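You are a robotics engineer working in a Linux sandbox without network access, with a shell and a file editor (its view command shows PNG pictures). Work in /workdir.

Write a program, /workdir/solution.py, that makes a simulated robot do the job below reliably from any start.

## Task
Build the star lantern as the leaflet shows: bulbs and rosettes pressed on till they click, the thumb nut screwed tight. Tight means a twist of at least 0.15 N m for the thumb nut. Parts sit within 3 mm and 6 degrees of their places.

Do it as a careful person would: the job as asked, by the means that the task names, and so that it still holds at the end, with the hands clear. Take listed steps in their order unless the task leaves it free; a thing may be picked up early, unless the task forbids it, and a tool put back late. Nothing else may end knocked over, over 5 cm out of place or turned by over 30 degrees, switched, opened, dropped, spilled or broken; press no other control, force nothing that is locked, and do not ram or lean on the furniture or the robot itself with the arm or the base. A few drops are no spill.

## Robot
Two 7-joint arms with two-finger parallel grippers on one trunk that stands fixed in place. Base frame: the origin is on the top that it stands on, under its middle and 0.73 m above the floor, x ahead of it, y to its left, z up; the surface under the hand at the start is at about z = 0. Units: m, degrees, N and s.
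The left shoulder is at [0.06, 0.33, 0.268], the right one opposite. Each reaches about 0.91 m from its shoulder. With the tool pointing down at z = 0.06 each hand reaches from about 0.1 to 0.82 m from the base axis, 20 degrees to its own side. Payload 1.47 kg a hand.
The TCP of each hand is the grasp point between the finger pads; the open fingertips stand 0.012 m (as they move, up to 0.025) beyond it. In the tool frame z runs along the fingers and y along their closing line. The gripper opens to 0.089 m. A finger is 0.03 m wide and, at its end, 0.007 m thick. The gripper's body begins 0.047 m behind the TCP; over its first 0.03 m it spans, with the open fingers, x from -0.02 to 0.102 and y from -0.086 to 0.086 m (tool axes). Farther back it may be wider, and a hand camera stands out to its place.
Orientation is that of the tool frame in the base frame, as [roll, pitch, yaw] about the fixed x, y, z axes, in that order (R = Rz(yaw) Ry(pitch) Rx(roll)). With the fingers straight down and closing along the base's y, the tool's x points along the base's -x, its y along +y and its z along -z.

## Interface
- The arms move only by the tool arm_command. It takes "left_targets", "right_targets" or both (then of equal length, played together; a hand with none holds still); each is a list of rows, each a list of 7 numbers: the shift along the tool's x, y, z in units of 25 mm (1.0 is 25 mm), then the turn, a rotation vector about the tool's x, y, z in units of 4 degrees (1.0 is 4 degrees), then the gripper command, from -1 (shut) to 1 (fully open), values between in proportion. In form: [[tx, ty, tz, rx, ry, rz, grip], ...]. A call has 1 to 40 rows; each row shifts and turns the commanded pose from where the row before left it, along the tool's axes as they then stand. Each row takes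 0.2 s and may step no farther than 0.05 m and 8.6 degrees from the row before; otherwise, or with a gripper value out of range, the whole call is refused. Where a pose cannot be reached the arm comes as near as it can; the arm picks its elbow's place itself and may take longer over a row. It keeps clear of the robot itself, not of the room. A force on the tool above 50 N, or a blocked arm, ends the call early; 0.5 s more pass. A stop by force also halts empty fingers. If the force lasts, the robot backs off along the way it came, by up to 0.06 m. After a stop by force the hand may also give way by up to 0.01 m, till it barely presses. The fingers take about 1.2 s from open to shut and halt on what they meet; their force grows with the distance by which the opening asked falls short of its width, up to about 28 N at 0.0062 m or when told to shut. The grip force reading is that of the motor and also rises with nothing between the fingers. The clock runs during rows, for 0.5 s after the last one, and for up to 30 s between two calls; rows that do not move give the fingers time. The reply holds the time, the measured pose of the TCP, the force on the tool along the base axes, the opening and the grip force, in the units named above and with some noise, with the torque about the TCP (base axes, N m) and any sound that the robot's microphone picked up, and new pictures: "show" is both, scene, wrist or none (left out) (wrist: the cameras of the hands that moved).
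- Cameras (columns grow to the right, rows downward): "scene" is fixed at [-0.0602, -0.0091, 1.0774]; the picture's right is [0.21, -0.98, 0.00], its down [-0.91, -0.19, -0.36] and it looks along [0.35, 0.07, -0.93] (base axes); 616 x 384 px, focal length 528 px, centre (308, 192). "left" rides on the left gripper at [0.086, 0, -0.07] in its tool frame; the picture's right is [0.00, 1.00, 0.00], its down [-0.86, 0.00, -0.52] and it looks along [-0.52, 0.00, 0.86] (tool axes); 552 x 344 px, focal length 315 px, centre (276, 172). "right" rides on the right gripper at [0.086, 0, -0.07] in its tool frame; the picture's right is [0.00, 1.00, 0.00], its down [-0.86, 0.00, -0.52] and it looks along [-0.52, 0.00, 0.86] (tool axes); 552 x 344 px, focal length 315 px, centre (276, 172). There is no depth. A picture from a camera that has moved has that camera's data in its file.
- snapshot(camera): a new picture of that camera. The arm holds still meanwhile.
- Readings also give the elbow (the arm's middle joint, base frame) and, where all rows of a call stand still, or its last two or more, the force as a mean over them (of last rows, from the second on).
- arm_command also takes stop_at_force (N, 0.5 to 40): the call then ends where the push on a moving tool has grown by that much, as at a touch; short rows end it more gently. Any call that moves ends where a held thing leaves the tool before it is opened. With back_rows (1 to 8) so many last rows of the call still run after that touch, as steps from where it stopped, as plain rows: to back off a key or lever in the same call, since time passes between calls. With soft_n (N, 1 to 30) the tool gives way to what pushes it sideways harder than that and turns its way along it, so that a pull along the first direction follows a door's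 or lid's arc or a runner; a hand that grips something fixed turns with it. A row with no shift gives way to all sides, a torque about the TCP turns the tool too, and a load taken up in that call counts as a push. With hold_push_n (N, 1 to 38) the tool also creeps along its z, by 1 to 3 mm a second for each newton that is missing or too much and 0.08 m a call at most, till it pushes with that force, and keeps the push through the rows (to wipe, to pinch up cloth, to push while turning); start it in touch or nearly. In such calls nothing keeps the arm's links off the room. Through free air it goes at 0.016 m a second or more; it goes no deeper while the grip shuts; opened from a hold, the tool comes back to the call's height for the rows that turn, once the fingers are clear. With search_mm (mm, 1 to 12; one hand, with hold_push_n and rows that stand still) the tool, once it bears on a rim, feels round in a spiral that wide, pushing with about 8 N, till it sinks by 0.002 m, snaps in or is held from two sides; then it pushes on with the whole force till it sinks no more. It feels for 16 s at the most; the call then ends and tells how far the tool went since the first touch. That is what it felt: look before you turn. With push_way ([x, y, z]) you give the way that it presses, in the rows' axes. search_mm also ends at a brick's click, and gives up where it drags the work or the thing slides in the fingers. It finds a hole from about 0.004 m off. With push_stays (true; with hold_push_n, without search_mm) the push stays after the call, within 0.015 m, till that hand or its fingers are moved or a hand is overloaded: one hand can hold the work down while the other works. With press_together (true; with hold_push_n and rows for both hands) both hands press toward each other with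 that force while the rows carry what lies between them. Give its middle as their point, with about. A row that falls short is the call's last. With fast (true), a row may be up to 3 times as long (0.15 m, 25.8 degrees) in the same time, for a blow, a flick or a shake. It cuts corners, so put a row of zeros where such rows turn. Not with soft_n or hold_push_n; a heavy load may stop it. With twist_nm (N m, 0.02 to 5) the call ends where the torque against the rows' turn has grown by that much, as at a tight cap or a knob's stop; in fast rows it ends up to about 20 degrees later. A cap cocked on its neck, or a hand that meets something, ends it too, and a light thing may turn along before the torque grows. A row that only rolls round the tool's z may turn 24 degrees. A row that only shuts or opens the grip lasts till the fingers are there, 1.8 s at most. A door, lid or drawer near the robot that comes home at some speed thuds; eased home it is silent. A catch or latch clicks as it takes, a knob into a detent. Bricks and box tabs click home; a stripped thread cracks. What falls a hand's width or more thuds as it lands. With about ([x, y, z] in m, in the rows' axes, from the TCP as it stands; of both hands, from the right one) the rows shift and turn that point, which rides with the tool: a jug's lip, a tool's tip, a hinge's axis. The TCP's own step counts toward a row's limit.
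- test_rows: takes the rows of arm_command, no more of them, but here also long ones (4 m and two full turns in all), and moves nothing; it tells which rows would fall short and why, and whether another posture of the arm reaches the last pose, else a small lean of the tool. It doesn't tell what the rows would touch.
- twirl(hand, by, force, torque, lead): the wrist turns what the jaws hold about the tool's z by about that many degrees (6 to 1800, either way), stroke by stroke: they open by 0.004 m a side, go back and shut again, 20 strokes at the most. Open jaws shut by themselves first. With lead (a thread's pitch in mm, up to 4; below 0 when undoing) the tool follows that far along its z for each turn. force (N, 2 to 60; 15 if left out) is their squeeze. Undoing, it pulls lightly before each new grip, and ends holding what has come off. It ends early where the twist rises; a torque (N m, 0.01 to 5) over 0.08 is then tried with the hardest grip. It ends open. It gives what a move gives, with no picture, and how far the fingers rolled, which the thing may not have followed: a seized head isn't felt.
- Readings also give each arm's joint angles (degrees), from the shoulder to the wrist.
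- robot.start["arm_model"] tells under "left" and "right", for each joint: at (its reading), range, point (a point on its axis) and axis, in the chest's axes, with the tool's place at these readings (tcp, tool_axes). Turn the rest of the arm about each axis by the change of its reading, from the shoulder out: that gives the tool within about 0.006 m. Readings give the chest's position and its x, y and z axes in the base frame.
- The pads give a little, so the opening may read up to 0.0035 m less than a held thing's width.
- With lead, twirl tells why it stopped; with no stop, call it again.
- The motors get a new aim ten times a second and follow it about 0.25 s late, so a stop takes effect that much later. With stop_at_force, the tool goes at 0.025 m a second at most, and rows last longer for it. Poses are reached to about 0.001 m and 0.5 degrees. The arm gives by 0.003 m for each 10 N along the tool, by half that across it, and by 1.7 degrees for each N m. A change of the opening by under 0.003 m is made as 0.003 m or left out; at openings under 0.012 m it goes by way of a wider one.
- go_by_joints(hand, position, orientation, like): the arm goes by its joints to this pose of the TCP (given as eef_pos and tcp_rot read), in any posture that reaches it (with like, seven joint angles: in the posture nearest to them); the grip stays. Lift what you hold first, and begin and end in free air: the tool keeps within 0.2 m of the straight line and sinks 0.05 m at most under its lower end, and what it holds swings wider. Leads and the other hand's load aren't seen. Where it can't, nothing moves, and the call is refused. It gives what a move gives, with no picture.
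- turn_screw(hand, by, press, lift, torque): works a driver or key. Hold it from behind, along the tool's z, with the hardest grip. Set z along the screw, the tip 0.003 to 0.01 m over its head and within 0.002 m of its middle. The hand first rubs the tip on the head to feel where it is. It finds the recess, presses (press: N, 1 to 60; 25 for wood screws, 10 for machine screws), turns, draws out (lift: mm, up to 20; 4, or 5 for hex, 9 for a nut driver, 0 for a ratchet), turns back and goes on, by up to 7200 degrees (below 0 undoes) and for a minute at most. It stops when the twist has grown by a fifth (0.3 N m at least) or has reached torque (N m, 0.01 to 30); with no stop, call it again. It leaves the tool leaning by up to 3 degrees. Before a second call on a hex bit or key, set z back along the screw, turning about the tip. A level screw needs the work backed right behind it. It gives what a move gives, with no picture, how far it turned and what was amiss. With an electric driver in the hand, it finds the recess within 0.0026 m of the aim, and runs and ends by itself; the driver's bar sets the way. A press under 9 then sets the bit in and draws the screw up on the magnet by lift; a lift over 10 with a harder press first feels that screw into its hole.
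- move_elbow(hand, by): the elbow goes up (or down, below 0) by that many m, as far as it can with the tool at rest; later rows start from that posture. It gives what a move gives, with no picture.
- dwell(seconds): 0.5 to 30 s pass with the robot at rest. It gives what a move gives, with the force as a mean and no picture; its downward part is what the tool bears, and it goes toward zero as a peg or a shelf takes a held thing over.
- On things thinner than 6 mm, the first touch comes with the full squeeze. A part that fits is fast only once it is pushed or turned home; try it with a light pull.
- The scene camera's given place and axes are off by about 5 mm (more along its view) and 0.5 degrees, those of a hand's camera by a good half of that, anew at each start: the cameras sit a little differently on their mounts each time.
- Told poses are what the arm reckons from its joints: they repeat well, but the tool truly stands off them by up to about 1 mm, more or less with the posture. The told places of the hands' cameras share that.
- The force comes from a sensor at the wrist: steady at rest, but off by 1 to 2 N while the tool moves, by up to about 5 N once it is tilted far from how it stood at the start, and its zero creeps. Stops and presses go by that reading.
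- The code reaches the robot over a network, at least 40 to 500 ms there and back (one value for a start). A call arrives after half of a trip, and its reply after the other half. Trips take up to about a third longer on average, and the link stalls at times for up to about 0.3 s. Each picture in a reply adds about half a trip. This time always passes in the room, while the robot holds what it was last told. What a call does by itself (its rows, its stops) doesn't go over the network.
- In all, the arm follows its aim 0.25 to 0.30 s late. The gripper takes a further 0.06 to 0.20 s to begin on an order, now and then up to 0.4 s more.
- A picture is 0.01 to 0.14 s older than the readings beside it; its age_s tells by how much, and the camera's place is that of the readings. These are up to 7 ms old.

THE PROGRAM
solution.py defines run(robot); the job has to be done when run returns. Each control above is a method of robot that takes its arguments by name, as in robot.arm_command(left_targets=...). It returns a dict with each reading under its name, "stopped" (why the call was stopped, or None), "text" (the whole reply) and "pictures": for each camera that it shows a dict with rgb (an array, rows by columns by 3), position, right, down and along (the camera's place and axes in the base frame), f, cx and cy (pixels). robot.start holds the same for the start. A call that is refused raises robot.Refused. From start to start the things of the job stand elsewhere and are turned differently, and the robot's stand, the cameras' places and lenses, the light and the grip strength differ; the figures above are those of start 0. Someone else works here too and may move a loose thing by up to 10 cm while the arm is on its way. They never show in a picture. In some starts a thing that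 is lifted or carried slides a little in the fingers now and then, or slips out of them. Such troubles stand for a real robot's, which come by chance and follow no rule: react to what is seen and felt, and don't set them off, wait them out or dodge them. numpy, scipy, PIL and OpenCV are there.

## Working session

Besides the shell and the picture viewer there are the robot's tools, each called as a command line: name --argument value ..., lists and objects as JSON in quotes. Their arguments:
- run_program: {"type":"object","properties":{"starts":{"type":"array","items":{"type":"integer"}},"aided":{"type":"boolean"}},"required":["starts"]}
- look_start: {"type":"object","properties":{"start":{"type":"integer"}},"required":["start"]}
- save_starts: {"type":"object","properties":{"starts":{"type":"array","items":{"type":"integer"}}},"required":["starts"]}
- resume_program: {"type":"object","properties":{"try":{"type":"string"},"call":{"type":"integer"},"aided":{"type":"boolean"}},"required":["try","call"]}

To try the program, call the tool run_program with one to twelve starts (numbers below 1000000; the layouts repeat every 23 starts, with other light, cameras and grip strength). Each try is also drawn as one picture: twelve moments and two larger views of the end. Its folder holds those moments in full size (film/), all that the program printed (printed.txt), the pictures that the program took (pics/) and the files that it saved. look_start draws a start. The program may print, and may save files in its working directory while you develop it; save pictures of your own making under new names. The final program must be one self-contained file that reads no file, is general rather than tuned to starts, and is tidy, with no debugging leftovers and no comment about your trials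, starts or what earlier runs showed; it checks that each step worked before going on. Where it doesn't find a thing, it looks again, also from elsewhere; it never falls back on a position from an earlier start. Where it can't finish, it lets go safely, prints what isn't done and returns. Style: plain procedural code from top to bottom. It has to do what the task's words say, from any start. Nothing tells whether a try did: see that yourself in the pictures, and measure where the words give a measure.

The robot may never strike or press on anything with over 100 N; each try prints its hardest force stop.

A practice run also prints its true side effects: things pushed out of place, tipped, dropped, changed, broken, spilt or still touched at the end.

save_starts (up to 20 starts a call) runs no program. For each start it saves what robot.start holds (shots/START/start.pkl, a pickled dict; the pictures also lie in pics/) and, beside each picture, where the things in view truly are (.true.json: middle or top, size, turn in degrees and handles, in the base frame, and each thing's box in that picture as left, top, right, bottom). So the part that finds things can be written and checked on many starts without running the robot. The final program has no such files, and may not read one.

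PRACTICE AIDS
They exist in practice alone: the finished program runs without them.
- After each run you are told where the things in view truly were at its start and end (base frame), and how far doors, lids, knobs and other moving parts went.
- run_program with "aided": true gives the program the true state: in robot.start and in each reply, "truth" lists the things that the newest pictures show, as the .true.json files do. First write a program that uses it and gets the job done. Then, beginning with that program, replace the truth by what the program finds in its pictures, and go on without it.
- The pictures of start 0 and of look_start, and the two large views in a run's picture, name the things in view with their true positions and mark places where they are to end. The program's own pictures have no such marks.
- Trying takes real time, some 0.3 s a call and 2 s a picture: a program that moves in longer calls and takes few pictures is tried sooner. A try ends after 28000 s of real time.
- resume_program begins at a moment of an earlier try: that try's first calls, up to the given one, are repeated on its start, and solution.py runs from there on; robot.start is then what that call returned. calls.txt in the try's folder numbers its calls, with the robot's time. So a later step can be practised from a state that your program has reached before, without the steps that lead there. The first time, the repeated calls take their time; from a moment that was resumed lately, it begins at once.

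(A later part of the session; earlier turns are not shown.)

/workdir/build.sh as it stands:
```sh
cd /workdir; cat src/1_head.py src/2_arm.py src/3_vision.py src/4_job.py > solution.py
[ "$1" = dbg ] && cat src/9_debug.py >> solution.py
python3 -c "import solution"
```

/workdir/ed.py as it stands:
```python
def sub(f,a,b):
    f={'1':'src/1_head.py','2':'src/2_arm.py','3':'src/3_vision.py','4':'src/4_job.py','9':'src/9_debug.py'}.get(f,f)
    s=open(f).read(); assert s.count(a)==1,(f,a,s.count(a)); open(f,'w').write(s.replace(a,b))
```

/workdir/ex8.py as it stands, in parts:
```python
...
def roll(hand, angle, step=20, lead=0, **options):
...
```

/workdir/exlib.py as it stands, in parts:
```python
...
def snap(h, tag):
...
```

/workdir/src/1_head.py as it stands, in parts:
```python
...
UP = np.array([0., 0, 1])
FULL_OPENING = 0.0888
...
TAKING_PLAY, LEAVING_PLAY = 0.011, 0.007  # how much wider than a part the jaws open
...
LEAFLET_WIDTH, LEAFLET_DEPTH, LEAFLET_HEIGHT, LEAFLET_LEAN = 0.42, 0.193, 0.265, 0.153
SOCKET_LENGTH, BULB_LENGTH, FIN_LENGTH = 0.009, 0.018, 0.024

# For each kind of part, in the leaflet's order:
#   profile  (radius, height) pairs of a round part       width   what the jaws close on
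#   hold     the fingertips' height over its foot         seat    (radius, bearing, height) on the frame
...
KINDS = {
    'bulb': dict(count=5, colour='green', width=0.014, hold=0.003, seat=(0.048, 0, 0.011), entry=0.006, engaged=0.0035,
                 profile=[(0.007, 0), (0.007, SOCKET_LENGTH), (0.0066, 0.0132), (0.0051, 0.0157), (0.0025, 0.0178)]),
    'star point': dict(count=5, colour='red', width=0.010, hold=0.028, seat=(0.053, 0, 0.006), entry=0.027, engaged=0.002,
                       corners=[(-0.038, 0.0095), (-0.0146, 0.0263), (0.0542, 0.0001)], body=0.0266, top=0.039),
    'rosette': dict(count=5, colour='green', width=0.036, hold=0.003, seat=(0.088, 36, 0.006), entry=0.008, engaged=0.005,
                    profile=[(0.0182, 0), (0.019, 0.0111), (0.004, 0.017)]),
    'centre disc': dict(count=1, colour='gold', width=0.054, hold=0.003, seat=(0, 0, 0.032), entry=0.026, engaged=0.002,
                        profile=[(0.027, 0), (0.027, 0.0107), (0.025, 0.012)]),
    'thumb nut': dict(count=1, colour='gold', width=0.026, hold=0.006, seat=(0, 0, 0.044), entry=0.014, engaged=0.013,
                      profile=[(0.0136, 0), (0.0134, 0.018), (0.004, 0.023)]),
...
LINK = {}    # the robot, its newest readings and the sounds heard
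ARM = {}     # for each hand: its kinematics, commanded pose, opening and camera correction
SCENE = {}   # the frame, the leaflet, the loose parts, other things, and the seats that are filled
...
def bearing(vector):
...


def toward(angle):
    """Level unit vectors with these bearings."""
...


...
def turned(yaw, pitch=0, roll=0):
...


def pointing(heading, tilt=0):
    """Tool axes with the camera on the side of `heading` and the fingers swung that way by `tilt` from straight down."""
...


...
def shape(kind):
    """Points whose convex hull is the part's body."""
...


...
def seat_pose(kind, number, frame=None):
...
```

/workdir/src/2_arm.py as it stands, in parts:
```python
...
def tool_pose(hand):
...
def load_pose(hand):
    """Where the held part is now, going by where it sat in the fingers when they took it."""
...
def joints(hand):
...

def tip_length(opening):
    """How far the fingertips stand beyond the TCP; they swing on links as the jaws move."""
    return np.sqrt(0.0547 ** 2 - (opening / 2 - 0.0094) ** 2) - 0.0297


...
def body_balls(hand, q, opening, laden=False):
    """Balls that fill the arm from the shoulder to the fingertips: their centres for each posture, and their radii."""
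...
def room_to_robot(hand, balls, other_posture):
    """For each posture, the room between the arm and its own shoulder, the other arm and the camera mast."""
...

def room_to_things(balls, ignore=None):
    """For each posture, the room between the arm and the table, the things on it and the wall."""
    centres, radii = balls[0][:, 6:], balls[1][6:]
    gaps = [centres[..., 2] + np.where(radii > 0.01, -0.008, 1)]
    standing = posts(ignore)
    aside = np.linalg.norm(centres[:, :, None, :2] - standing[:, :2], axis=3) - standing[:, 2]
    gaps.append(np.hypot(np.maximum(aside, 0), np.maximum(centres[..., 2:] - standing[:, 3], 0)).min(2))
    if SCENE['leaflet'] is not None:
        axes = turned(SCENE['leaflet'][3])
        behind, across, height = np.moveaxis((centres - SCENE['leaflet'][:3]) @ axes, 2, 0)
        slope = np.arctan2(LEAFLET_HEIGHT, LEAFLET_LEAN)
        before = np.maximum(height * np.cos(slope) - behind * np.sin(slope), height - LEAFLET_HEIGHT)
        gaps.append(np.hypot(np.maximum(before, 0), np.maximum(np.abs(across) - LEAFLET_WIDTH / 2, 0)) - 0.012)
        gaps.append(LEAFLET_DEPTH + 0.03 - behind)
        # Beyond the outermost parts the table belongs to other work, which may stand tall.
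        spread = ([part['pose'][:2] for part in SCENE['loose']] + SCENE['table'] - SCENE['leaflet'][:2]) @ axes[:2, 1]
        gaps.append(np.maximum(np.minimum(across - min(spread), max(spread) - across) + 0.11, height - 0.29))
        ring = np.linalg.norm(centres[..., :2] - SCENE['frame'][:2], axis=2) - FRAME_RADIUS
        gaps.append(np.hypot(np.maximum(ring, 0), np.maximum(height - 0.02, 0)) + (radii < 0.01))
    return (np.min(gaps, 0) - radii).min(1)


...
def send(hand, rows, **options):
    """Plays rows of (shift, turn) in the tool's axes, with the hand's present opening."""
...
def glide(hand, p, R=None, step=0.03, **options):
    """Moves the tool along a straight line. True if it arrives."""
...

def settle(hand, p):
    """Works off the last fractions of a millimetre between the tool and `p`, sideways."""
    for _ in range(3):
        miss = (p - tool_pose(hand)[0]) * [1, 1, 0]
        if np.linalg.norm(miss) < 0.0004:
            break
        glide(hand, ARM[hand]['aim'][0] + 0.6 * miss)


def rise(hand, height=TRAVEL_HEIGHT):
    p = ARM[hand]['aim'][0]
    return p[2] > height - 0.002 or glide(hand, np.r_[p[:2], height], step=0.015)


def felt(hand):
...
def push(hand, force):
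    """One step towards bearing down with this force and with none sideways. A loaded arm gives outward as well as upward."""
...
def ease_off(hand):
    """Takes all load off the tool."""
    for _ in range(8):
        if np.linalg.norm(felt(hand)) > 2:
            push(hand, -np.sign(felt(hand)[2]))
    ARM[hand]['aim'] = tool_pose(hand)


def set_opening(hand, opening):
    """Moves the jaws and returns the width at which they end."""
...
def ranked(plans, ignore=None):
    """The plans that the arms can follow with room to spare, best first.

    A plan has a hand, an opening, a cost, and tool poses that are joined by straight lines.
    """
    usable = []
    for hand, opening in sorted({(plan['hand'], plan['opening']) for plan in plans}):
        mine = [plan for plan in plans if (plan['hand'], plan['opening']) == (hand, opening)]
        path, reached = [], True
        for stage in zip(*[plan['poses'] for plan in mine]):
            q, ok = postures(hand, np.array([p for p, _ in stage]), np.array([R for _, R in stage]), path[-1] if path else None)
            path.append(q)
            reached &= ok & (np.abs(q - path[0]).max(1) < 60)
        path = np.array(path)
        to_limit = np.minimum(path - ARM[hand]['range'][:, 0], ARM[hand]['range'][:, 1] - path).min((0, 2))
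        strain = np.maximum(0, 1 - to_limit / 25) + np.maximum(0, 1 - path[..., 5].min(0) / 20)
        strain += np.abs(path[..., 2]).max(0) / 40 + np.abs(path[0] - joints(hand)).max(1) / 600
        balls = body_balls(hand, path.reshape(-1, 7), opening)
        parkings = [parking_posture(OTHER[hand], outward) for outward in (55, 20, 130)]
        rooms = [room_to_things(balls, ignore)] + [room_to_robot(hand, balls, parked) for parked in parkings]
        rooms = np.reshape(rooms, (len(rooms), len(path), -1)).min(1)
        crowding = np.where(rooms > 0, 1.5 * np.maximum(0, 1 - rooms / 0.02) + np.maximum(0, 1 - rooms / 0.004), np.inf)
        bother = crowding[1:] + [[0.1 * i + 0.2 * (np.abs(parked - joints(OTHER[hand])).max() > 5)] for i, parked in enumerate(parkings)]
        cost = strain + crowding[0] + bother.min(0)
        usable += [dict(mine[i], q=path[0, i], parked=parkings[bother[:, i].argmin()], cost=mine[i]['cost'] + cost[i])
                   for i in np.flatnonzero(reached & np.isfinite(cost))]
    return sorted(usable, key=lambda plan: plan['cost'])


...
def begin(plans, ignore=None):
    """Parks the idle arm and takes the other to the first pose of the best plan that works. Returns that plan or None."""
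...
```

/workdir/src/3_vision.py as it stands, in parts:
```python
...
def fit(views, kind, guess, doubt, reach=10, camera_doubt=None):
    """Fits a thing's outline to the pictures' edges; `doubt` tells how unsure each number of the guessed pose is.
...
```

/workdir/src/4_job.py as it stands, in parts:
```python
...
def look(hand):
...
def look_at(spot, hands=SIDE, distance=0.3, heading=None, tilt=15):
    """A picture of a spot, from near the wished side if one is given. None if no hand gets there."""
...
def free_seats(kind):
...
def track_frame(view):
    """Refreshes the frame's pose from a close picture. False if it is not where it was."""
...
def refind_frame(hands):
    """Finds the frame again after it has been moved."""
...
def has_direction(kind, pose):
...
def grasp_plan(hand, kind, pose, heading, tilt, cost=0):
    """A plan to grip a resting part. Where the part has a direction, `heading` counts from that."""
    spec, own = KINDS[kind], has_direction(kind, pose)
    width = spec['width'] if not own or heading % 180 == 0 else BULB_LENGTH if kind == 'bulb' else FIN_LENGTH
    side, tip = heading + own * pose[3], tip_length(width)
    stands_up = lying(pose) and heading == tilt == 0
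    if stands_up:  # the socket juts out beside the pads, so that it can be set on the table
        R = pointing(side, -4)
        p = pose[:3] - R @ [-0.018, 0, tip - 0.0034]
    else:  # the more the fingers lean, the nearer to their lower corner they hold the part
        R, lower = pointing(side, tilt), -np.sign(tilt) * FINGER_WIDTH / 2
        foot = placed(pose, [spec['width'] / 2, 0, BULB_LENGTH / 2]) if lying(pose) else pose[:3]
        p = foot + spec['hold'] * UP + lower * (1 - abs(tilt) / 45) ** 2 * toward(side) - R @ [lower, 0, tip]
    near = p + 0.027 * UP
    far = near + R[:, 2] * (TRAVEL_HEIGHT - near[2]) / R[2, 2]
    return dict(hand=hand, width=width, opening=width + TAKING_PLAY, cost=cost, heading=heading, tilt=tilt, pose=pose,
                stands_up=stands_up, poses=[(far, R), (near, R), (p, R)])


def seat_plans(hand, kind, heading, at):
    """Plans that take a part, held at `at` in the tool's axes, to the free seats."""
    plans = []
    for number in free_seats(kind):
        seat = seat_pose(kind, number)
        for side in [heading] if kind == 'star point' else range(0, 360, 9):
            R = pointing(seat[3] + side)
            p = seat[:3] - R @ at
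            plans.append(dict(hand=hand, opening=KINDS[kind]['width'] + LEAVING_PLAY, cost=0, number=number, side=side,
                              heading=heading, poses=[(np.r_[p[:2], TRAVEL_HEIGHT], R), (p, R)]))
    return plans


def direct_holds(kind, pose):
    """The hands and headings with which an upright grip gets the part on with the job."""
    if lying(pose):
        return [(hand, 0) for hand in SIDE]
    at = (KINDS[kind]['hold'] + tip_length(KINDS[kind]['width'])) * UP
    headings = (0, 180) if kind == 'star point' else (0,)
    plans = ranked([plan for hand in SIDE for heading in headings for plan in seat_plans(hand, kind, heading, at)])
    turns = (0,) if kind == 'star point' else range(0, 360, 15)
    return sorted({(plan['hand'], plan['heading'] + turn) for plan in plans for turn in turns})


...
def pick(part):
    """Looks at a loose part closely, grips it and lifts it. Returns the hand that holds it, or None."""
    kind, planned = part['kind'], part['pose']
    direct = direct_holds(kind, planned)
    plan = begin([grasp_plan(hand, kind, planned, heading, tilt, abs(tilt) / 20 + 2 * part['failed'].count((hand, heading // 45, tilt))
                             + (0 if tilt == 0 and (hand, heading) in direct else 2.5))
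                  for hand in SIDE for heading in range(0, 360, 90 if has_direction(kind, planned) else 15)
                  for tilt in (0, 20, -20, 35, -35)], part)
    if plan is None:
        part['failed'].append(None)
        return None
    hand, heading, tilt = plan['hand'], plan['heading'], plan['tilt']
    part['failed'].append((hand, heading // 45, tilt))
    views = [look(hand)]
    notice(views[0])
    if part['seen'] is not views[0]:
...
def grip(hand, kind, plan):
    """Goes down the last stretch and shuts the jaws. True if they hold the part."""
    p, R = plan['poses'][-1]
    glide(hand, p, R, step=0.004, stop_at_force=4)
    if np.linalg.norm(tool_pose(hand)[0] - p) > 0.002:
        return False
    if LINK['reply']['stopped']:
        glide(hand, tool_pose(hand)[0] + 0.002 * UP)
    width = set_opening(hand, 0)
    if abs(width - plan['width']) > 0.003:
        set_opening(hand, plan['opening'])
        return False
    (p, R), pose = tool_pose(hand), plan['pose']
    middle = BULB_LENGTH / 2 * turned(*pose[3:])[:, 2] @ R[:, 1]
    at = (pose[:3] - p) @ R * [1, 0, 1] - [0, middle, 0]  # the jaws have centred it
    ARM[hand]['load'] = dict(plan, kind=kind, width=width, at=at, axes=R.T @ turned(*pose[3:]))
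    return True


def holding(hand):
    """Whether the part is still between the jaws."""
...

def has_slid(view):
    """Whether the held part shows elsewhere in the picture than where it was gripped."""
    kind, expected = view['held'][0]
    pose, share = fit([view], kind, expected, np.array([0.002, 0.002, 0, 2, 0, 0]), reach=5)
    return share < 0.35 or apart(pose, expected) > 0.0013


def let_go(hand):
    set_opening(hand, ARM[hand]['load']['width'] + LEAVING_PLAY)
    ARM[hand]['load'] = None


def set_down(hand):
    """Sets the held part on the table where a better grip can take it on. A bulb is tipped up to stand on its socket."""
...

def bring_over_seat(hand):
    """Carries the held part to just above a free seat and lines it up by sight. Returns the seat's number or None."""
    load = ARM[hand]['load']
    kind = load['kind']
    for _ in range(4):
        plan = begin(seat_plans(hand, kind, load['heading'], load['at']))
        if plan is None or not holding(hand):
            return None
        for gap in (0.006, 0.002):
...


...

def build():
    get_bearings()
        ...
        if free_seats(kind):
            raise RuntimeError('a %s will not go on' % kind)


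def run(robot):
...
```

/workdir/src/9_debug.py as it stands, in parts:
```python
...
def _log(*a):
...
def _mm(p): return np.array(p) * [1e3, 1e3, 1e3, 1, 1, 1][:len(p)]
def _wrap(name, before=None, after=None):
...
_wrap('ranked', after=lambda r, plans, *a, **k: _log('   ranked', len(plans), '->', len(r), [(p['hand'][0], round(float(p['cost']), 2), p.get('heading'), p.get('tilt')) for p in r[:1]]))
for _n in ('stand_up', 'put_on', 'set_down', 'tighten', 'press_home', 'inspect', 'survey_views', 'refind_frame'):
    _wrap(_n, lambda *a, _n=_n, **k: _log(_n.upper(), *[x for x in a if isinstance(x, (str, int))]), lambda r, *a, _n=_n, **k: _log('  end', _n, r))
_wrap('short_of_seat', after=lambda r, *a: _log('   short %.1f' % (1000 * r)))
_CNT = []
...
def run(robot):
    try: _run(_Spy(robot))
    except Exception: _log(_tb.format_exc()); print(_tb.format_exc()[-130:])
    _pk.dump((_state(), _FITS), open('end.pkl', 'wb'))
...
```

```bash
cd /workdir
python3 - <<'E'
from ed import sub
import re
sub('1',"seat=(0, 0, 0.032), entry=0.026","seat=(0, 0, 0.0335), entry=0.025")
sub('1',"seat=(0, 0, 0.044), entry=0.014, engaged=0.013","seat=(0, 0, 0.0455), entry=0.013, engaged=0.01")
sub('1',"SOCKET_LENGTH, BULB_LENGTH, FIN_LENGTH = 0.009, 0.018, 0.024\n","SOCKET_LENGTH, BULB_LENGTH, FIN_LENGTH = 0.009, 0.018, 0.024\nTHREAD_PITCH = 0.0013\nTWIST_AIMED_AT, TWIST_ACCEPTED = 0.28, 0.2  # N m, both well over the 0.15 that counts as tight\n")
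# arm
s=open('src/2_arm.py').read()
s=s[:s.index('def settle')]+'''def roll(hand, angle, step, lead=0, **options):
    """Turns the tool about its own axis, advancing by `lead` for each full turn."""
    p, R = ARM[hand]['aim']
    count = int(abs(angle) / step) + 1
    ARM[hand]['aim'] = p + R[:, 2] * lead * angle / 360, R @ turned(angle)
    return send(hand, [np.array([0, 0, lead / 360, 0, 0, 1]) * angle / count] * count, **options)


'''+s[s.index('def rise'):]
open('src/2_arm.py','w').write(s)
sub('2','''        if np.linalg.norm(felt(hand)) > 2:
''','''        if abs(felt(hand)[2]) > 2.5 or np.linalg.norm(felt(hand)) > 5:
''')
sub('2','''def tip_length(opening):''','''def wrist_angle(hand):
    """The last joint's angle, counted about the tool's z."""
    return joints(hand)[6] * np.sign(ARM[hand]['axes'][6] @ ARM[hand]['tool axes'][:, 2])


def tip_length(opening):''')
sub('2','''def room_to_things(balls''','''def room_to_bases(hand, q):
    """For each posture, the room between the hand and the arms' bases. The robot reckons it with the jaws wide open."""
    centres, radii = body_balls(hand, q, FULL_OPENING)
    bases = np.array([arm['points'][0, :2] for arm in ARM.values()])
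    aside = np.linalg.norm(centres[:, 15:, None, :2] - bases, axis=3).min(2) - 0.053
    return (np.hypot(np.maximum(aside, 0), np.maximum(centres[:, 15:, 2] - 0.2, 0)) - radii[15:]).min(1)


def room_to_things(balls''')
sub('2','''        rooms = [room_to_things(balls, ignore)] + [room_to_robot(hand, balls, parked) for parked in parkings]
''','''        rooms = [np.minimum(room_to_things(balls, ignore), room_to_bases(hand, path.reshape(-1, 7)))]
        rooms += [room_to_robot(hand, balls, parked) for parked in parkings]
''')
# job
s=open('src/4_job.py').read()
s=s[:s.index('def has_slid')]+s[s.index('def let_go'):]
s=s[:s.index('def bring_over_seat')]+'''def hover(hand, kind, numbers, heading, at, gaps):
    """Lines the tool up over one of these seats by sight, coming down in stages. Returns the seat's number or None.

    `at` is where the seat is to end in the tool's axes, and `gaps` are the heights over that at which the stages end.
    """
    laden = holding(hand)
    for _ in range(4):
        plan = begin(seat_plans(hand, kind, numbers, heading, at), (kind, numbers[0]))
        if plan is None or holding(hand) != laden:
            return None
        for gap in gaps:
            if not track_frame(look(hand)):
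                break
            seat = seat_pose(kind, plan['number'])
            R = pointing(seat[3] + plan['side'])
            if not glide(hand, seat[:3] + gap * UP - R @ at, R, step=0.012) or holding(hand) != laden:
                return None
        else:
            return plan['number']
        rise(hand)
        refind_frame([hand])
    return None


def short_of_seat(hand, number):
    return load_pose(hand)[2] - seat_pose(ARM[hand]['load']['kind'], number)[2]


def feel_into_seat(hand, number):
    """Lowers the held part till it touches, and feels round if that is too soon. True if it has found its seat."""
    spec = KINDS[ARM[hand]['load']['kind']]
    glide(hand, ARM[hand]['aim'][0] - (short_of_seat(hand, number) + 0.003) * UP, step=0.001, stop_at_force=3)
    if holding(hand) and short_of_seat(hand, number) > spec['engaged']:
        send(hand, np.zeros((10, 6)), hold_push_n=9, search_mm=3)
        ease_off(hand)
    return holding(hand) and short_of_seat(hand, number) <= spec['engaged']


def touch_top(hand, kind, number):
    """Sets the shut fingertips on a mounted part. Returns how far it stands over its seat, or None if it is not there."""
    reach = shape(kind)[:, 2].max() + tip_length(0)
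    if hover(hand, kind, [number], 0, reach * UP, [0.014]) is None:
        return None
    set_opening(hand, 0)
    glide(hand, ARM[hand]['aim'][0] - 0.019 * UP, step=0.002, stop_at_force=3)
    return tool_pose(hand)[0][2] - reach - seat_pose(kind, number)[2] if LINK['reply']['stopped'] else None


def press_home(hand, kind, number):
    """Presses on a mounted part ever harder until it clicks. False if the part is not on its seat."""
    clicks = LINK['clicks']
    for _ in range(3):
        if touch_top(hand, kind, number) is None:
            rise(hand)
            return False
        lowest = tool_pose(hand)[0][2] - 0.007
        for _ in range(10):
            if LINK['clicks'] == clicks and felt(hand)[2] < 41 and tool_pose(hand)[0][2] > lowest:
                push(hand, min(felt(hand)[2] + 9, 45))
        ease_off(hand)
        rise(hand)
        if LINK['clicks'] > clicks:
            return True
    print('A %s was pressed hard, but no click was heard.' % kind)
    return True


def bear_down(hand, force):
    for _ in range(4):
        if abs(felt(hand)[2] - force) > 1.5:
            push(hand, force)


def tighten(hand):
    """Screws the held nut down stroke by stroke, bearing on it so that the frame stays put. Returns the twist reached."""
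    width, unloaded = ARM[hand]['load']['width'], LINK['reply'][hand + '_moment'][2]
    for _ in range(16):
        twist = 0
        bear_down(hand, 5)
        if roll(hand, max(120 - wrist_angle(hand), 1), 12, THREAD_PITCH, twist_nm=0.09)['stopped']:
            bear_down(hand, 9)
            for _ in range(16):
                if twist < TWIST_AIMED_AT:
                    twist = max(twist, roll(hand, 2.5, 2)[hand + '_moment'][2] - unloaded)
        ease_off(hand)
        if twist > TWIST_ACCEPTED:
            break
        set_opening(hand, width + TAKING_PLAY)
        roll(hand, -160 - wrist_angle(hand), 23)
        glide(hand, ARM[hand]['aim'][0], pointing(bearing(ARM[hand]['aim'][1][:, 0])))
        if abs(set_opening(hand, 0) - width) > 0.003:
            break
    return twist


def put_on(hand):
    """Mounts the held part. If it does not find its seat it is set down, to be taken afresh."""
    load, clicks = ARM[hand]['load'], LINK['clicks']
    kind = load['kind']
    number = hover(hand, kind, free_seats(kind), load['heading'], load['at'], KINDS[kind]['entry'] + np.array([0.007, 0.003]))
    if number is None or not feel_into_seat(hand, number):
        rise(hand)
        if holding(hand):
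            set_down(hand)
        return
    if kind == 'thumb nut' and tighten(hand) <= TWIST_ACCEPTED:
        raise RuntimeError('the thumb nut does not get tight')
    let_go(hand)
    rise(hand)
    SCENE['filled'].append((kind, number))
    if kind in ('bulb', 'rosette'):
        if LINK['clicks'] == clicks and not press_home(hand, kind, number):
            SCENE['filled'].pop()
    else:
        view = look(hand)
        track_frame(view)
        fit([view], kind, seat_pose(kind, number), np.array([0.001, 0.001, 0, 2, 0, 0]), reach=5)
    if kind == 'thumb nut':
        touch_top(hand, kind, number)
        rise(hand)


def inspect():
    view = look_at(SCENE['frame'][:3], distance=0.28, tilt=22)
    if view and track_frame(view):
        for kind, number in SCENE['filled'][-5:]:
            fit([view], kind, seat_pose(kind, number), np.array([0.001, 0.001, 0, 2, 0, 0]), reach=5)


'''+s[s.index('def build'):]
open('src/4_job.py','w').write(s)
sub('4',"""            raise RuntimeError('a %s will not go on' % kind)
""","""            raise RuntimeError('a %s will not go on' % kind)
        inspect()
""")
sub('4','''def seat_plans(hand, kind, heading, at):
    """Plans that take a part, held at `at` in the tool's axes, to the free seats."""
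    plans = []
    for number in free_seats(kind):''','''def seat_plans(hand, kind, numbers, heading, at):
    """Plans that take a part, held at `at` in the tool's axes, to these seats."""
    plans = []
    for number in numbers:''')
sub('4',"for plan in seat_plans(hand, kind, heading, at)])","for plan in seat_plans(hand, kind, free_seats(kind), heading, at)])")
sub('4',"""    width = spec['width'] if not own or heading % 180 == 0 else BULB_LENGTH if kind == 'bulb' else FIN_LENGTH
""","""    width = spec['width'] if not own or heading % 180 == 0 else BULB_LENGTH if kind == 'bulb' else FIN_LENGTH
    cost += 3 * (own and heading % 90 > 0)
""")
sub('4',"""range(0, 360, 90 if has_direction(kind, planned) else 15)
                  for tilt in (0, 20, -20, 35, -35)], part)""","""range(0, 360, 90 if kind == 'star point' else 15)
                  for tilt in (0, 20, -20, 35, -35, 50, 62)], part)""")
sub('4',"lower * (1 - abs(tilt) / 45) ** 2 * toward(side)","lower * max(0, 1 - abs(tilt) / 45) ** 2 * toward(side)")
sub('4',"if abs(width - plan['width']) > 0.003:","if not KINDS[kind]['width'] - 0.003 < width < plan['width'] + 0.003:")
sub('9',"'survey_views', 'refind_frame'):","'survey_views', 'refind_frame', 'touch_top'):")
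sub('9',"""_wrap('short_of_seat', after=lambda r, *a: _log('   short %.1f' % (1000 * r)))""","""_wrap('short_of_seat', after=lambda r, h, n: _log('   short %.1f' % (1000 * r), _mm(load_pose(h) - seat_pose(ARM[h]['load']['kind'], n))[:2]))
def _held(v, hand):
    if v['held']: fit([v], *v['held'][0], np.array([0.002, 0.002, 0, 2, 0, 0]), reach=5)
_wrap('look', after=_held)
_wrap('roll', after=lambda r, h, *a, **k: _log('      M', r[h + '_moment'], r[h + '_tcp_rot']))""")
sub('9',"print(_tb.format_exc()[-130:])","print(_tb.format_exc().split('\\n')[-2][:80])")
sub('9',"> 3200:","> 2600:")
E
cat > sm.sh <<'E'
# short summary of a log
grep -E 'PICK|picked|SET_DOWN|PUT_ON|REFIND|SURVEY|short|heard|end press|end tight|Error:|REFUSED|fall short|left the|stopped' runs/*$1/log.txt | grep -v -E ': touch$|TIGHTEN' | sed -E 's/ +/ /g; s/^ ?([0-9]+) [0-9.]+ /\1 /; s/^([0-9]+) PICK (...)[a-z ]* \[ ?(-?[0-9]+)[.0-9]* (-?[0-9]+).*/| \1 \2(\3,\4)/; s/^[0-9]+ picked None.*/FAIL/; s/^[0-9]+ picked (.).*/\1/; s/^[0-9]+ SET_DOWN.*/dn/; s/^[0-9]+ PUT_ON.*/on/; s/^[0-9]+ short ([-0-9.]*).*/s\1/; s/.*search_mm.*heard: snap.*/srch+snap/; s/.*search_mm.*/srch/; s/.*would fall short.*/unreach/; s/^([0-9]+) .*left the tool.*/SLIP@\1/;  s/.*torque grew.*/seat/; s/^([0-9]+) .*(stopped.*)/\1 \2/; s/.*, ([-0-9]*)\.[0-9]\] .*heard: (.*)/\2\1/; s/^[0-9]+ end [a-z_]* //; s/^[0-9]+ REFIND.*/REFIND/; s/^[0-9]+ SURVEY_VIEWS/SURVEY/' | uniq | grep -v '^True$' | cut -c1-140 | tr '\n' ' ' | sed -E 's/on s[0-9.]* /on /g' | cut -c1-${2:-2200}; echo
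E
bash build.sh dbg
```

```text
(no output)
```

```bash
cd /workdir && ls runs | tail -4 && grep -n 'def ' src/4_job.py | tr '\n' ' ' | cut -c1-1800; bash build.sh dbg; timeout 500 python3 t14.py 10 12 9
```

```text
013_start0
014_start10
015_start3
016_start3
4:def look(hand): 8:def viewpoint(hand, place, heading, tilt, cost=0): 14:def look_at(spot, hands=SIDE, distance=0.3, heading=None, tilt=15): 27:def forget(part): 31:def notice(view): 54:def loose(kind): 58:def free_seats(kind): 62:def survey_views(shift=0): 73:def calibrate(hand): 88:def get_bearings(): 107:def search(kind): 117:def track_frame(view): 125:def refind_frame(hands): 141:def has_direction(kind, pose): 145:def grasp_plan(hand, kind, pose, heading, tilt, cost=0): 165:def seat_plans(hand, kind, numbers, heading, at): 178:def direct_holds(kind, pose): 189:def free_spots(kind): 207:def pick(part): 245:def grip(hand, kind, plan): 264:def holding(hand): 272:def let_go(hand): 277:def set_down(hand): 310:def hover(hand, kind, numbers, heading, at, gaps): 334:def short_of_seat(hand, number): 338:def feel_into_seat(hand, number): 348:def touch_top(hand, kind, number): 358:def press_home(hand, kind, number): 377:def bear_down(hand, force): 383:def tighten(hand): 405:def put_on(hand): 432:def inspect(): 439:def build(): 456:def run(robot): Traceback (most recent call last):
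  File "/workdir/t14.py", line 34, in <module>
    r=ranked([p for h in SIDE for hd in ((0,180) if kind=='star point' else (0,)) for p in seat_plans(h,kind,hd,at)])
                                                                                           ~~~~~~~~~~^^^^^^^^^^^^^^
TypeError: seat_plans() missing 1 required positional argument: 'at'
```

```bash
cd /workdir && sed -i 's/seat_plans(h,kind,hd,at)/seat_plans(h,kind,free_seats(kind),hd,at)/' t14.py && timeout 500 python3 t14.py 10 12 9
```

```text
10 [358, 20, -1] bL0/-20:4.1 NONE:bul[487, 171, 103] sR0/-20:4.0 rR330/-20:3.7 cL75/-20:5.4 11s
12 [351, 74, -4] bR180/20:4.3 sL90/-20:3.7 rR0/-20:4.0 cL15/-35:6.1 11s
9 [359, 39, 1] bL270/-35:5.9 bR180/0:2.7 sL180/-20:4.0 rR345/-20:3.7 cR0/-20:4.4 11s
```

run_program --starts '[0,2,3,9,12]'

```text
start 0: the program ran to its end; ended at 614 s after 400 calls; force stops 0; side effects: star bulb0 is still touched; picture: runs/017_start0/film.png
truly, at the start (base frame, m): lantern frame middle [0.35, 0.098, 0.029], turned -84.0 degrees; star point middle [0.383, -0.225, 0.019], turned 2.0 degrees; star point middle [0.132, -0.033, 0.019], turned -92.0 degrees; star point middle [0.273, -0.361, 0.019], turned -167.0 degrees; star point middle [0.412, -0.071, 0.019], turned 8.0 degrees; star point middle [0.166, -0.156, 0.019], turned -110.0 degrees; centre disc middle [0.398, -0.372, 0.006], turned 48.0 degrees; rosette middle [0.234, 0.292, 0.009], turned -133.0 degrees; plug-in bulb middle [0.216, 0.229, 0.007], turned 48.0 degrees; rosette middle [0.514, 0.468, 0.009], turned -152.0 degrees; plug-in bulb middle [0.126, 0.199, 0.007], turned 57.0 degrees; rosette middle [0.38, 0.469, 0.009], turned -144.0 degrees; plug-in bulb middle [0.429,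 0.358, 0.007], turned 37.0 degrees; rosette middle [0.088, 0.13, 0.009], turned -43.0 degrees; plug-in bulb middle [0.39, 0.319, 0.007], turned -23.0 degrees; rosette middle [0.438, 0.268, 0.009], turned -88.0 degrees
truly, at the end (base frame, m): lantern frame middle [0.391, 0.19, 0.039], turned -117.0 degrees; star point middle [0.383, -0.225, 0.019], turned 2.0 degrees; star point middle [0.132, -0.033, 0.019], turned -92.0 degrees; star point middle [0.273, -0.361, 0.019], turned -167.0 degrees; star point middle [0.412, -0.071, 0.019], turned 8.0 degrees; star point middle [0.166, -0.156, 0.019], turned -110.0 degrees; centre disc middle [0.398, -0.372, 0.006], turned 48.0 degrees; plug-in bulb middle [0.42, 0.231, 0.12], turned 149.0 degrees; rosette middle [0.234, 0.292, 0.009], turned -133.0 degrees; plug-in bulb middle [0.376, 0.147, 0.026], turned 90.0 degrees; plug-in bulb middle [0.336, 0.187, 0.027], turned -30.0 degrees; rosette middle [0.38, 0.469, 0.009], turned -144.0 degrees; plug-in bulb middle [0.426, 0.173, 0.031], turned 56.0 degrees; rosette middle [0.088, 0.13, 0.009], turned -43.0 degrees; plug-in bulb middle [0.39, 0.319, 0.007], turned -23.0 degrees; rosette middle [0.437, 0.268, 0.009], turned -88.0 degrees
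KeyError: 'too many refinds'
filled 3 cpu 45

start 2: the program ran to its end; ended at 1229 s after 736 calls; force stops 0; side effects: none; picture: runs/017_start2/film.png
truly, at the start (base frame, m): lantern frame middle [0.386, -0.013, 0.029], turned -88.0 degrees; star point middle [0.584, -0.306, 0.019], turned 13.0 degrees; star point middle [0.327, -0.412, 0.019], turned 41.0 degrees; star point middle [0.148, -0.208, 0.019], turned -105.0 degrees; star point middle [0.404, -0.223, 0.019], turned -1.0 degrees; star point middle [0.19, -0.08, 0.019], turned -171.0 degrees; centre disc middle [0.284, -0.273, 0.006], turned -130.0 degrees; plug-in bulb middle [0.224, 0.202, 0.007], turned -86.0 degrees; rosette middle [0.33, 0.287, 0.009], turned -147.0 degrees; rosette middle [0.181, 0.047, 0.009], turned -45.0 degrees; plug-in bulb middle [0.34, 0.341, 0.007], turned -43.0 degrees; rosette middle [0.158, 0.153, 0.009], turned 158.0 degrees; plug-in bulb middle [0.165, -0.022, 0.007], turned 31.0 degrees; rosette middle [0.43, 0.267, 0.009], turned 150.0 degrees; plug-in bulb middle [0.276, 0.262, 0.007], turned -130.0 degrees; rosette middle [0.4, 0.183, 0.009], turned 152.0 degrees
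truly, at the end (base frame, m): lantern frame middle [0.381, -0.007, 0.029], turned -92.0 degrees; star point middle [0.392, 0.05, 0.025], turned 70.0 degrees; star point middle [0.388, -0.064, 0.025], turned -74.0 degrees; star point middle [0.323, -0.04, 0.025], turned -146.0 degrees; star point middle [0.432, -0.008, 0.025], turned -2.0 degrees; star point middle [0.324, 0.03, 0.025], turned 143.0 degrees; centre disc middle [0.372, -0.007, 0.039], turned -80.0 degrees; rosette middle [0.347, 0.078, 0.015], turned -146.0 degrees; rosette middle [0.441, -0.06, 0.015], turned 7.0 degrees; rosette middle [0.444, 0.043, 0.015], turned 148.0 degrees; rosette middle [0.284, -0.004, 0.015], turned -122.0 degrees; rosette middle [0.342, -0.09, 0.015], turned 133.0 degrees; thumb nut middle [0.372, -0.007, 0.057], turned -96.0 degrees; lower pole middle [0.331, 0.52, 0.042], turned -88.0 degrees; slotted hub middle [0.254, 0.423, 0.011], turned -88.0 degrees; upper pole middle [0.421, 0.523, 0.063], turned -88.0 degrees
filled 17 cpu 54

start 3: the program ran to its end; ended at 1343 s after 767 calls; force stops 0; side effects: none; picture: runs/017_start3/film.png
truly, at the start (base frame, m): lantern frame middle [0.292, -0.014, 0.029], turned -178.0 degrees; star point middle [0.366, -0.419, 0.019], turned -5.0 degrees; star point middle [0.287, -0.275, 0.019], turned 2.0 degrees; star point middle [0.216, -0.42, 0.019], turned -2.0 degrees; star point middle [0.411, -0.185, 0.019], turned 7.0 degrees; star point middle [0.48, -0.285, 0.019], turned 58.0 degrees; centre disc middle [0.029, -0.222, 0.006], turned -132.0 degrees; plug-in bulb middle [0.117, 0.157, 0.007], turned -70.0 degrees; rosette middle [0.054, 0.181, 0.009], turned 150.0 degrees; plug-in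 bulb middle [0.435, 0.125, 0.007], turned 139.0 degrees; rosette middle [0.395, 0.177, 0.009], turned -33.0 degrees; plug-in bulb middle [0.465, 0.338, 0.007], turned -17.0 degrees; rosette middle [0.396, 0.371, 0.009], turned 26.0 degrees; rosette middle [0.326, 0.244, 0.009], turned -17.0 degrees; plug-in bulb middle [0.236, 0.139, 0.007], turned -73.0 degrees; rosette middle [0.545, 0.307, 0.009], turned 92.0 degrees
truly, at the end (base frame, m): lantern frame middle [0.281, -0.01, 0.029], turned 178.0 degrees; star point middle [0.225, -0.017, 0.025], turned -164.0 degrees; star point middle [0.338, -0.021, 0.025], turned -19.0 degrees; star point middle [0.28, -0.06, 0.025], turned -91.0 degrees; star point middle [0.318, 0.047, 0.025], turned 52.0 degrees; star point middle [0.248, 0.049, 0.025], turned 124.0 degrees; centre disc middle [0.281, -0.001, 0.039], turned -102.0 degrees; rosette middle [0.199, 0.029, 0.015], turned 175.0 degrees; rosette middle [0.366, 0.024, 0.015], turned 73.0 degrees; rosette middle [0.228, -0.07, 0.015], turned -101.0 degrees; rosette middle [0.331, -0.073, 0.015], turned 2.0 degrees; rosette middle [0.284, 0.087, 0.015], turned 76.0 degrees; thumb nut middle [0.281, -0.001, 0.057], turned 110.0 degrees; lower pole middle [0.292, 0.545, 0.042], turned -88.0 degrees; upper pole middle [0.382, 0.549, 0.063], turned -88.0 degrees; collar middle [0.202, 0.542, 0.007], turned -88.0 degrees
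filled 17 cpu 58

start 9: the program ran to its end; ended at 1373 s after 888 calls; force stops 0; side effects: none; picture: runs/017_start9/film.png
truly, at the start (base frame, m): lantern frame middle [0.368, 0.039, 0.029], turned -89.0 degrees; star point middle [0.28, -0.177, 0.019], turned -72.0 degrees; star point middle [0.166, -0.226, 0.019], turned -135.0 degrees; star point middle [0.32, -0.294, 0.019], turned 15.0 degrees; star point middle [0.389, -0.17, 0.019], turned -29.0 degrees; star point middle [0.528, -0.232, 0.019], turned 66.0 degrees; centre disc middle [0.203, -0.388, 0.006], turned -21.0 degrees; plug-in bulb middle [0.172, 0.354, 0.007], turned 103.0 degrees; rosette middle [0.109, 0.165, 0.009], turned 76.0 degrees; plug-in bulb middle [0.434, 0.358, 0.007], turned -3.0 degrees; plug-in bulb middle [0.142, 0.085, 0.007], turned -146.0 degrees; rosette middle [0.36, 0.256, 0.009], turned -15.0 degrees; plug-in bulb middle [0.156, 0.013, 0.007], turned -1.0 degrees; rosette middle [0.316, 0.343, 0.009], turned 45.0 degrees; rosette middle [0.195, 0.2, 0.009], turned 142.0 degrees; thumb nut middle [0.181, -0.098, 0.012], turned -108.0 degrees
truly, at the end (base frame, m): lantern frame middle [0.427, 0.072, 0.029], turned -146.0 degrees; star point middle [0.28, -0.177, 0.019], turned -72.0 degrees; star point middle [0.166, -0.226, 0.019], turned -135.0 degrees; star point middle [0.389, -0.17, 0.019], turned -29.0 degrees; star point middle [0.528, -0.232, 0.019], turned 66.0 degrees; centre disc middle [0.203, -0.388, 0.006], turned -21.0 degrees; plug-in bulb middle [0.393, 0.042, 0.02], turned -169.0 degrees; rosette middle [0.109, 0.165, 0.009], turned 76.0 degrees; rosette middle [0.047, 0.113, 0.009], turned 66.0 degrees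; rosette middle [0.36, 0.256, 0.009], turned -15.0 degrees; plug-in bulb middle [0.377, 0.096, 0.02], turned -114.0 degrees; rosette middle [0.316, 0.343, 0.009], turned 45.0 degrees; plug-in bulb middle [0.225, 0.05, 0.009], turned 5.0 degrees; rosette middle [0.195, 0.2, 0.009], turned 142.0 degrees; thumb nut middle [0.181, -0.098, 0.012], turned -108.0 degrees; slotted hub middle [0.245, 0.482, 0.011], turned -89.0 degrees
RuntimeError: a bulb will not go on
filled 3 cpu 116

start 12: the program ran to its end; ended at 1982 s after 913 calls; force stops 0; side effects: none; picture: runs/017_start12/film.png
truly, at the start (base frame, m): lantern frame middle [0.36, 0.073, 0.029], turned -94.0 degrees; star point middle [0.151, -0.167, 0.019], turned -86.0 degrees; star point middle [0.124, 0.093, 0.019], turned -3.0 degrees; star point middle [0.287, -0.276, 0.019], turned -154.0 degrees; star point middle [0.333, -0.136, 0.019], turned 1.0 degrees; star point middle [0.422, -0.278, 0.019], turned 67.0 degrees; centre disc middle [0.161, -0.36, 0.006], turned 145.0 degrees; plug-in bulb middle [0.568, 0.4, 0.007], turned 9.0 degrees; rosette middle [0.381, 0.405, 0.009], turned 95.0 degrees; plug-in bulb middle [0.312, 0.399, 0.007], turned 42.0 degrees; rosette middle [0.411, 0.297, 0.009], turned -135.0 degrees; plug-in bulb middle [0.19, 0.162, 0.007], turned -6.0 degrees; rosette middle [0.236, 0.302, 0.009], turned -155.0 degrees; plug-in bulb middle [0.107, 0.183, 0.007], turned -17.0 degrees; rosette middle [0.39, 0.229, 0.009], turned -178.0 degrees; plug-in bulb middle [0.291, 0.258, 0.007], turned -111.0 degrees
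truly, at the end (base frame, m): lantern frame middle [0.36, 0.1, 0.029], turned -112.0 degrees; star point middle [0.293, 0.088, 0.025], turned -166.0 degrees; star point middle [0.347, 0.044, 0.025], turned -94.0 degrees; star point middle [0.406, 0.081, 0.025], turned -22.0 degrees; centre disc middle [0.161, -0.36, 0.006], turned 145.0 degrees; rosette middle [0.437, 0.124, 0.015], turned -151.0 degrees; rosette middle [0.295, 0.036, 0.015], turned 160.0 degrees; rosette middle [0.398, 0.029, 0.015], turned 9.0 degrees; thumb nut middle [0.218, -0.071, 0.012], turned 71.0 degrees
RuntimeError: a centre disc will not go on
filled 15 cpu 69
```

```bash
cd /workdir; for d in runs/017_*; do echo == $d; bash sm.sh ${d#runs/} 1900; done
```

```text
== runs/017_start0
SURVEY 0 | 61 bul(419,351) l dn | 79 bul(255,-205) l on s4.1 s1.2 snap18 | 113 bul(383,322) FAIL | 117 bul(211,220) r dn | 134 bul(315,275) r dn | 151 bul(330,-145) r on s1.0 snap21 | 184 bul(121,189) r dn | 200 bul(165,80) r dn | 217 bul(225,-40) r on s1.1 snap33 | 252 bul(217,449) l dn | 270 bul(285,-115) l dn | 287 bul(255,-205) l on REFIND dn | 337 bul(315,5) l on REFIND dn | 385 bul(315,5) l on KeyError: 'too many refinds' 

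== runs/017_start12
SURVEY 0 | 61 bul(293,264) l dn | 77 bul(435,-175) l on s4.9 s0.9 snap17 | 109 bul(180,162) r dn | 127 bul(435,-175) r on s5.7 s1.7 snap23 | 166 bul(303,390) l dn | 184 bul(435,-175) l on s4.7 srch s-2.6 REFIND snap23 | 234 bul(99,184) r dn | 251 bul(180,155) r dn | 268 bul(435,-85) r on s1.8 snap23 | 302 bul(557,397) l dn | 321 bul(435,-70) l on s4.7 s0.4 snap28 | 359 sta(295,-274) l on s2.9 s-0.3 | 383 sta(325,-139) l on s-0.5 | 403 sta(418,-287) l on s3.5 s-0.3 | 426 sta(149,-161) l dn | 442 sta(300,-145) l on s-0.7 | 462 sta(116,91) r on s-0.1 | 487 ros(410,296) l on s0.9 snap10 | 519 ros(392,228) l on s6.6 srch+snap s-0.4 | 539 ros(381,404) l on s7.6 srch+snap s-0.6 | 559 ros(486,250) l on s6.9 srch+snap s-0.2 | 579 ros(236,301) r dn | 596 ros(360,-145) r on s0.9 snap9 | 630 cen(161,-363) unreach FAIL | 653 cen(161,-363) unreach FAIL | 675 cen(161,-363) unreach FAIL | 693 cen(161,-363) unreach FAIL | 709 cen(161,-363) unreach FAIL | 727 cen(161,-363) unreach FAIL | 743 cen(161,-363) unreach FAIL | 761 cen(161,-363) unreach FAIL | 777 cen(161,-363) unreach FAIL | 795 cen(161,-363) unreach FAIL | 811 cen(161,-363) unreach FAIL | 829 cen(161,-363) unreach FAIL | 845 cen(161,-363) unreach FAIL | 863 cen(161,-363) unreach FAIL | 879 cen(161,-363) unreach FAIL | 897 cen(161,-363) unreach FAIL RuntimeError: a centre disc will not go on 

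== runs/017_start2
SURVEY 0 | 62 bul(332,348) l dn | 78 bul(255,-175) l on s2.0 snap32 | 113 bul(282,270) r dn | 131 bul(300,170) r on s1.2 snap17 | 163 bul(223,211) r dn | 181 bul(315,200) r on s5.2 s1.4 snap21 | 216 bul(135,264) FAIL | 221 bul(155,-26) r dn | 238 bul(270,185) r on s5.3 srch+snap s0.2 | 261 bul(132,260) unreach r dn | 288 bul(270,185) r dn | 306 bul(270,185) r on s1.7 snap34 | 345 sta(148,-201) l dn | 362 sta(255,-175) l on s0.7 | 382 sta(395,-223) l on s0.3 | 402 sta(197,-78) l on s0.4 | 422 sta(575,-307) r on s2.8 s-0.5 | 446 sta(318,-417) r on s-0.1 | 470 ros(330,287) r on s0.8 snap4 | 498 ros(399,182) r on s1.2 snap15 | 527 ros(430,267) r on s6.7 srch+snap s-0.1 | 547 ros(157,153) r on s7.2 srch+snap s-0.1 | 567 ros(180,46) r on s1.5 snap10 | 601 cen(283,-272) l on s0.3 | 626 thu(478,-465) r on s7.4 seat 0.29 

== runs/017_start3
SURVEY 0 | 62 bul(455,337) l dn | 80 bul(180,-145) l on s4.3 s0.4 snap29 | 116 bul(443,117) r dn | 133 bul(405,275) r on s5.3 s1.1 snap17 | 168 bul(158,290) r dn | 185 bul(240,230) r dn | 202 bul(420,260) r on s1.3 snap25 | 235 bul(234,147) r dn | 252 bul(195,170) r on s1.3 snap32 | 287 bul(115,165) r dn | 304 bul(225,185) r on s5.5 s1.1 snap16 | 345 sta(277,-276) l on s3.0 s-1.8 | 369 sta(402,-188) l on s-0.2 | 389 sta(475,-294) r on s-0.4 | 410 sta(358,-420) r on s0.0 | 430 sta(205,-421) r dn | 446 sta(390,-220) r on s4.2 s-0.4 | 473 ros(326,243) r on s7.8 srch+snap s0.3 | 493 ros(395,176) r on s7.4 srch+snap s0.2 | 513 ros(396,370) l on s6.3 srch+snap s-0.6 | 535 ros(54,181) r dn | 552 ros(360,230) r on s1.4 snap5 | 580 ros(545,306) l on s0.5 snap6 | 615 cen(27,-223) l dn 625 REFUSED go_by_joints left [ 58. -20. 0. 112. 0. 88. -123.] it found no way there; nothing moved 625 REFUSED go_by_joints left [ 49. -20. 0. 112. 0.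 88. -116.] it found no way there; nothing moved | 631 cen(360,-235) l on s0.9 | 655 thu(459,-33) l on s6.5 seat 0.28 

== runs/017_start9
SURVEY 0 | 61 bul(424,357) l dn | 77 bul(435,215) l dn | 94 bul(435,290) l on s0.7 snap31 | 128 bul(174,342) l dn | 144 bul(210,-40) l dn | 161 bul(435,290) l on s1.3 snap22 | 196 bul(151,90) r dn | 213 bul(180,95) r dn 225 stopped (right hand): the arm was blocked; the commanded pose is now the measured one 227 stopped in row 2 (right hand): the arm was blocked (hand on something outside); the commanded pose is now the measured one 228 stopped in row 5 (right hand): the arm was blocked (hand on something outside); the commanded pose is now the measured one thud | hardest press of base, trunk or arm so far: 56 N | stops so far: 31 | 230 bul(450,-115) FAIL | 239 bul(145,15) r dn | 255 bul(285,215) r on REFIND s8.7 s2.3 snap | hardest press of base, trunk or arm so far: 56 N | stops so far: 324 | 296 bul(33,205) FAIL | 304 bul(33,205) 307 REFUSED go_by_joints right [ 74. 9. 2. 127. 49. 47. -112.] it found no way there; nothing moved r dn | 324 bul(225,110) r dn | 342 bul(285,-55) r on dn | 364 bul(285,200) r on dn | 384 bul(285,200) r on dn | 404 bul(225,50) r on dn | 425 bul(225,50) r on dn | 446 bul(225,50) r on dn | 467 bul(225,50) r on dn | 488 bul(225,50) r on dn | 509 bul(225,50) r on dn | 530 bul(225,50) r on dn | 551 bul(225,50) r on dn | 572 bul(225,50) r on dn | 593 bul(225,50) r on dn | 614 bul(225,50) r on dn | 635 bul(225,50) r on dn | 656 bul(225,50) r on dn | 677 bul(225,50) r on dn | 698 bul(225,50) r on dn | 719 bul(225,50) r on dn | 740 bul(225,50) r on dn | 761 bul(225,50) r on dn | 782 bul(225,50) r on dn | 803 bul(225,50) r on dn | 824 bul(225,50) r on dn | 845 bul(225,50) r on dn | 866 bul(225,50) r on dn RuntimeError: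 a bulb will not go on 
```

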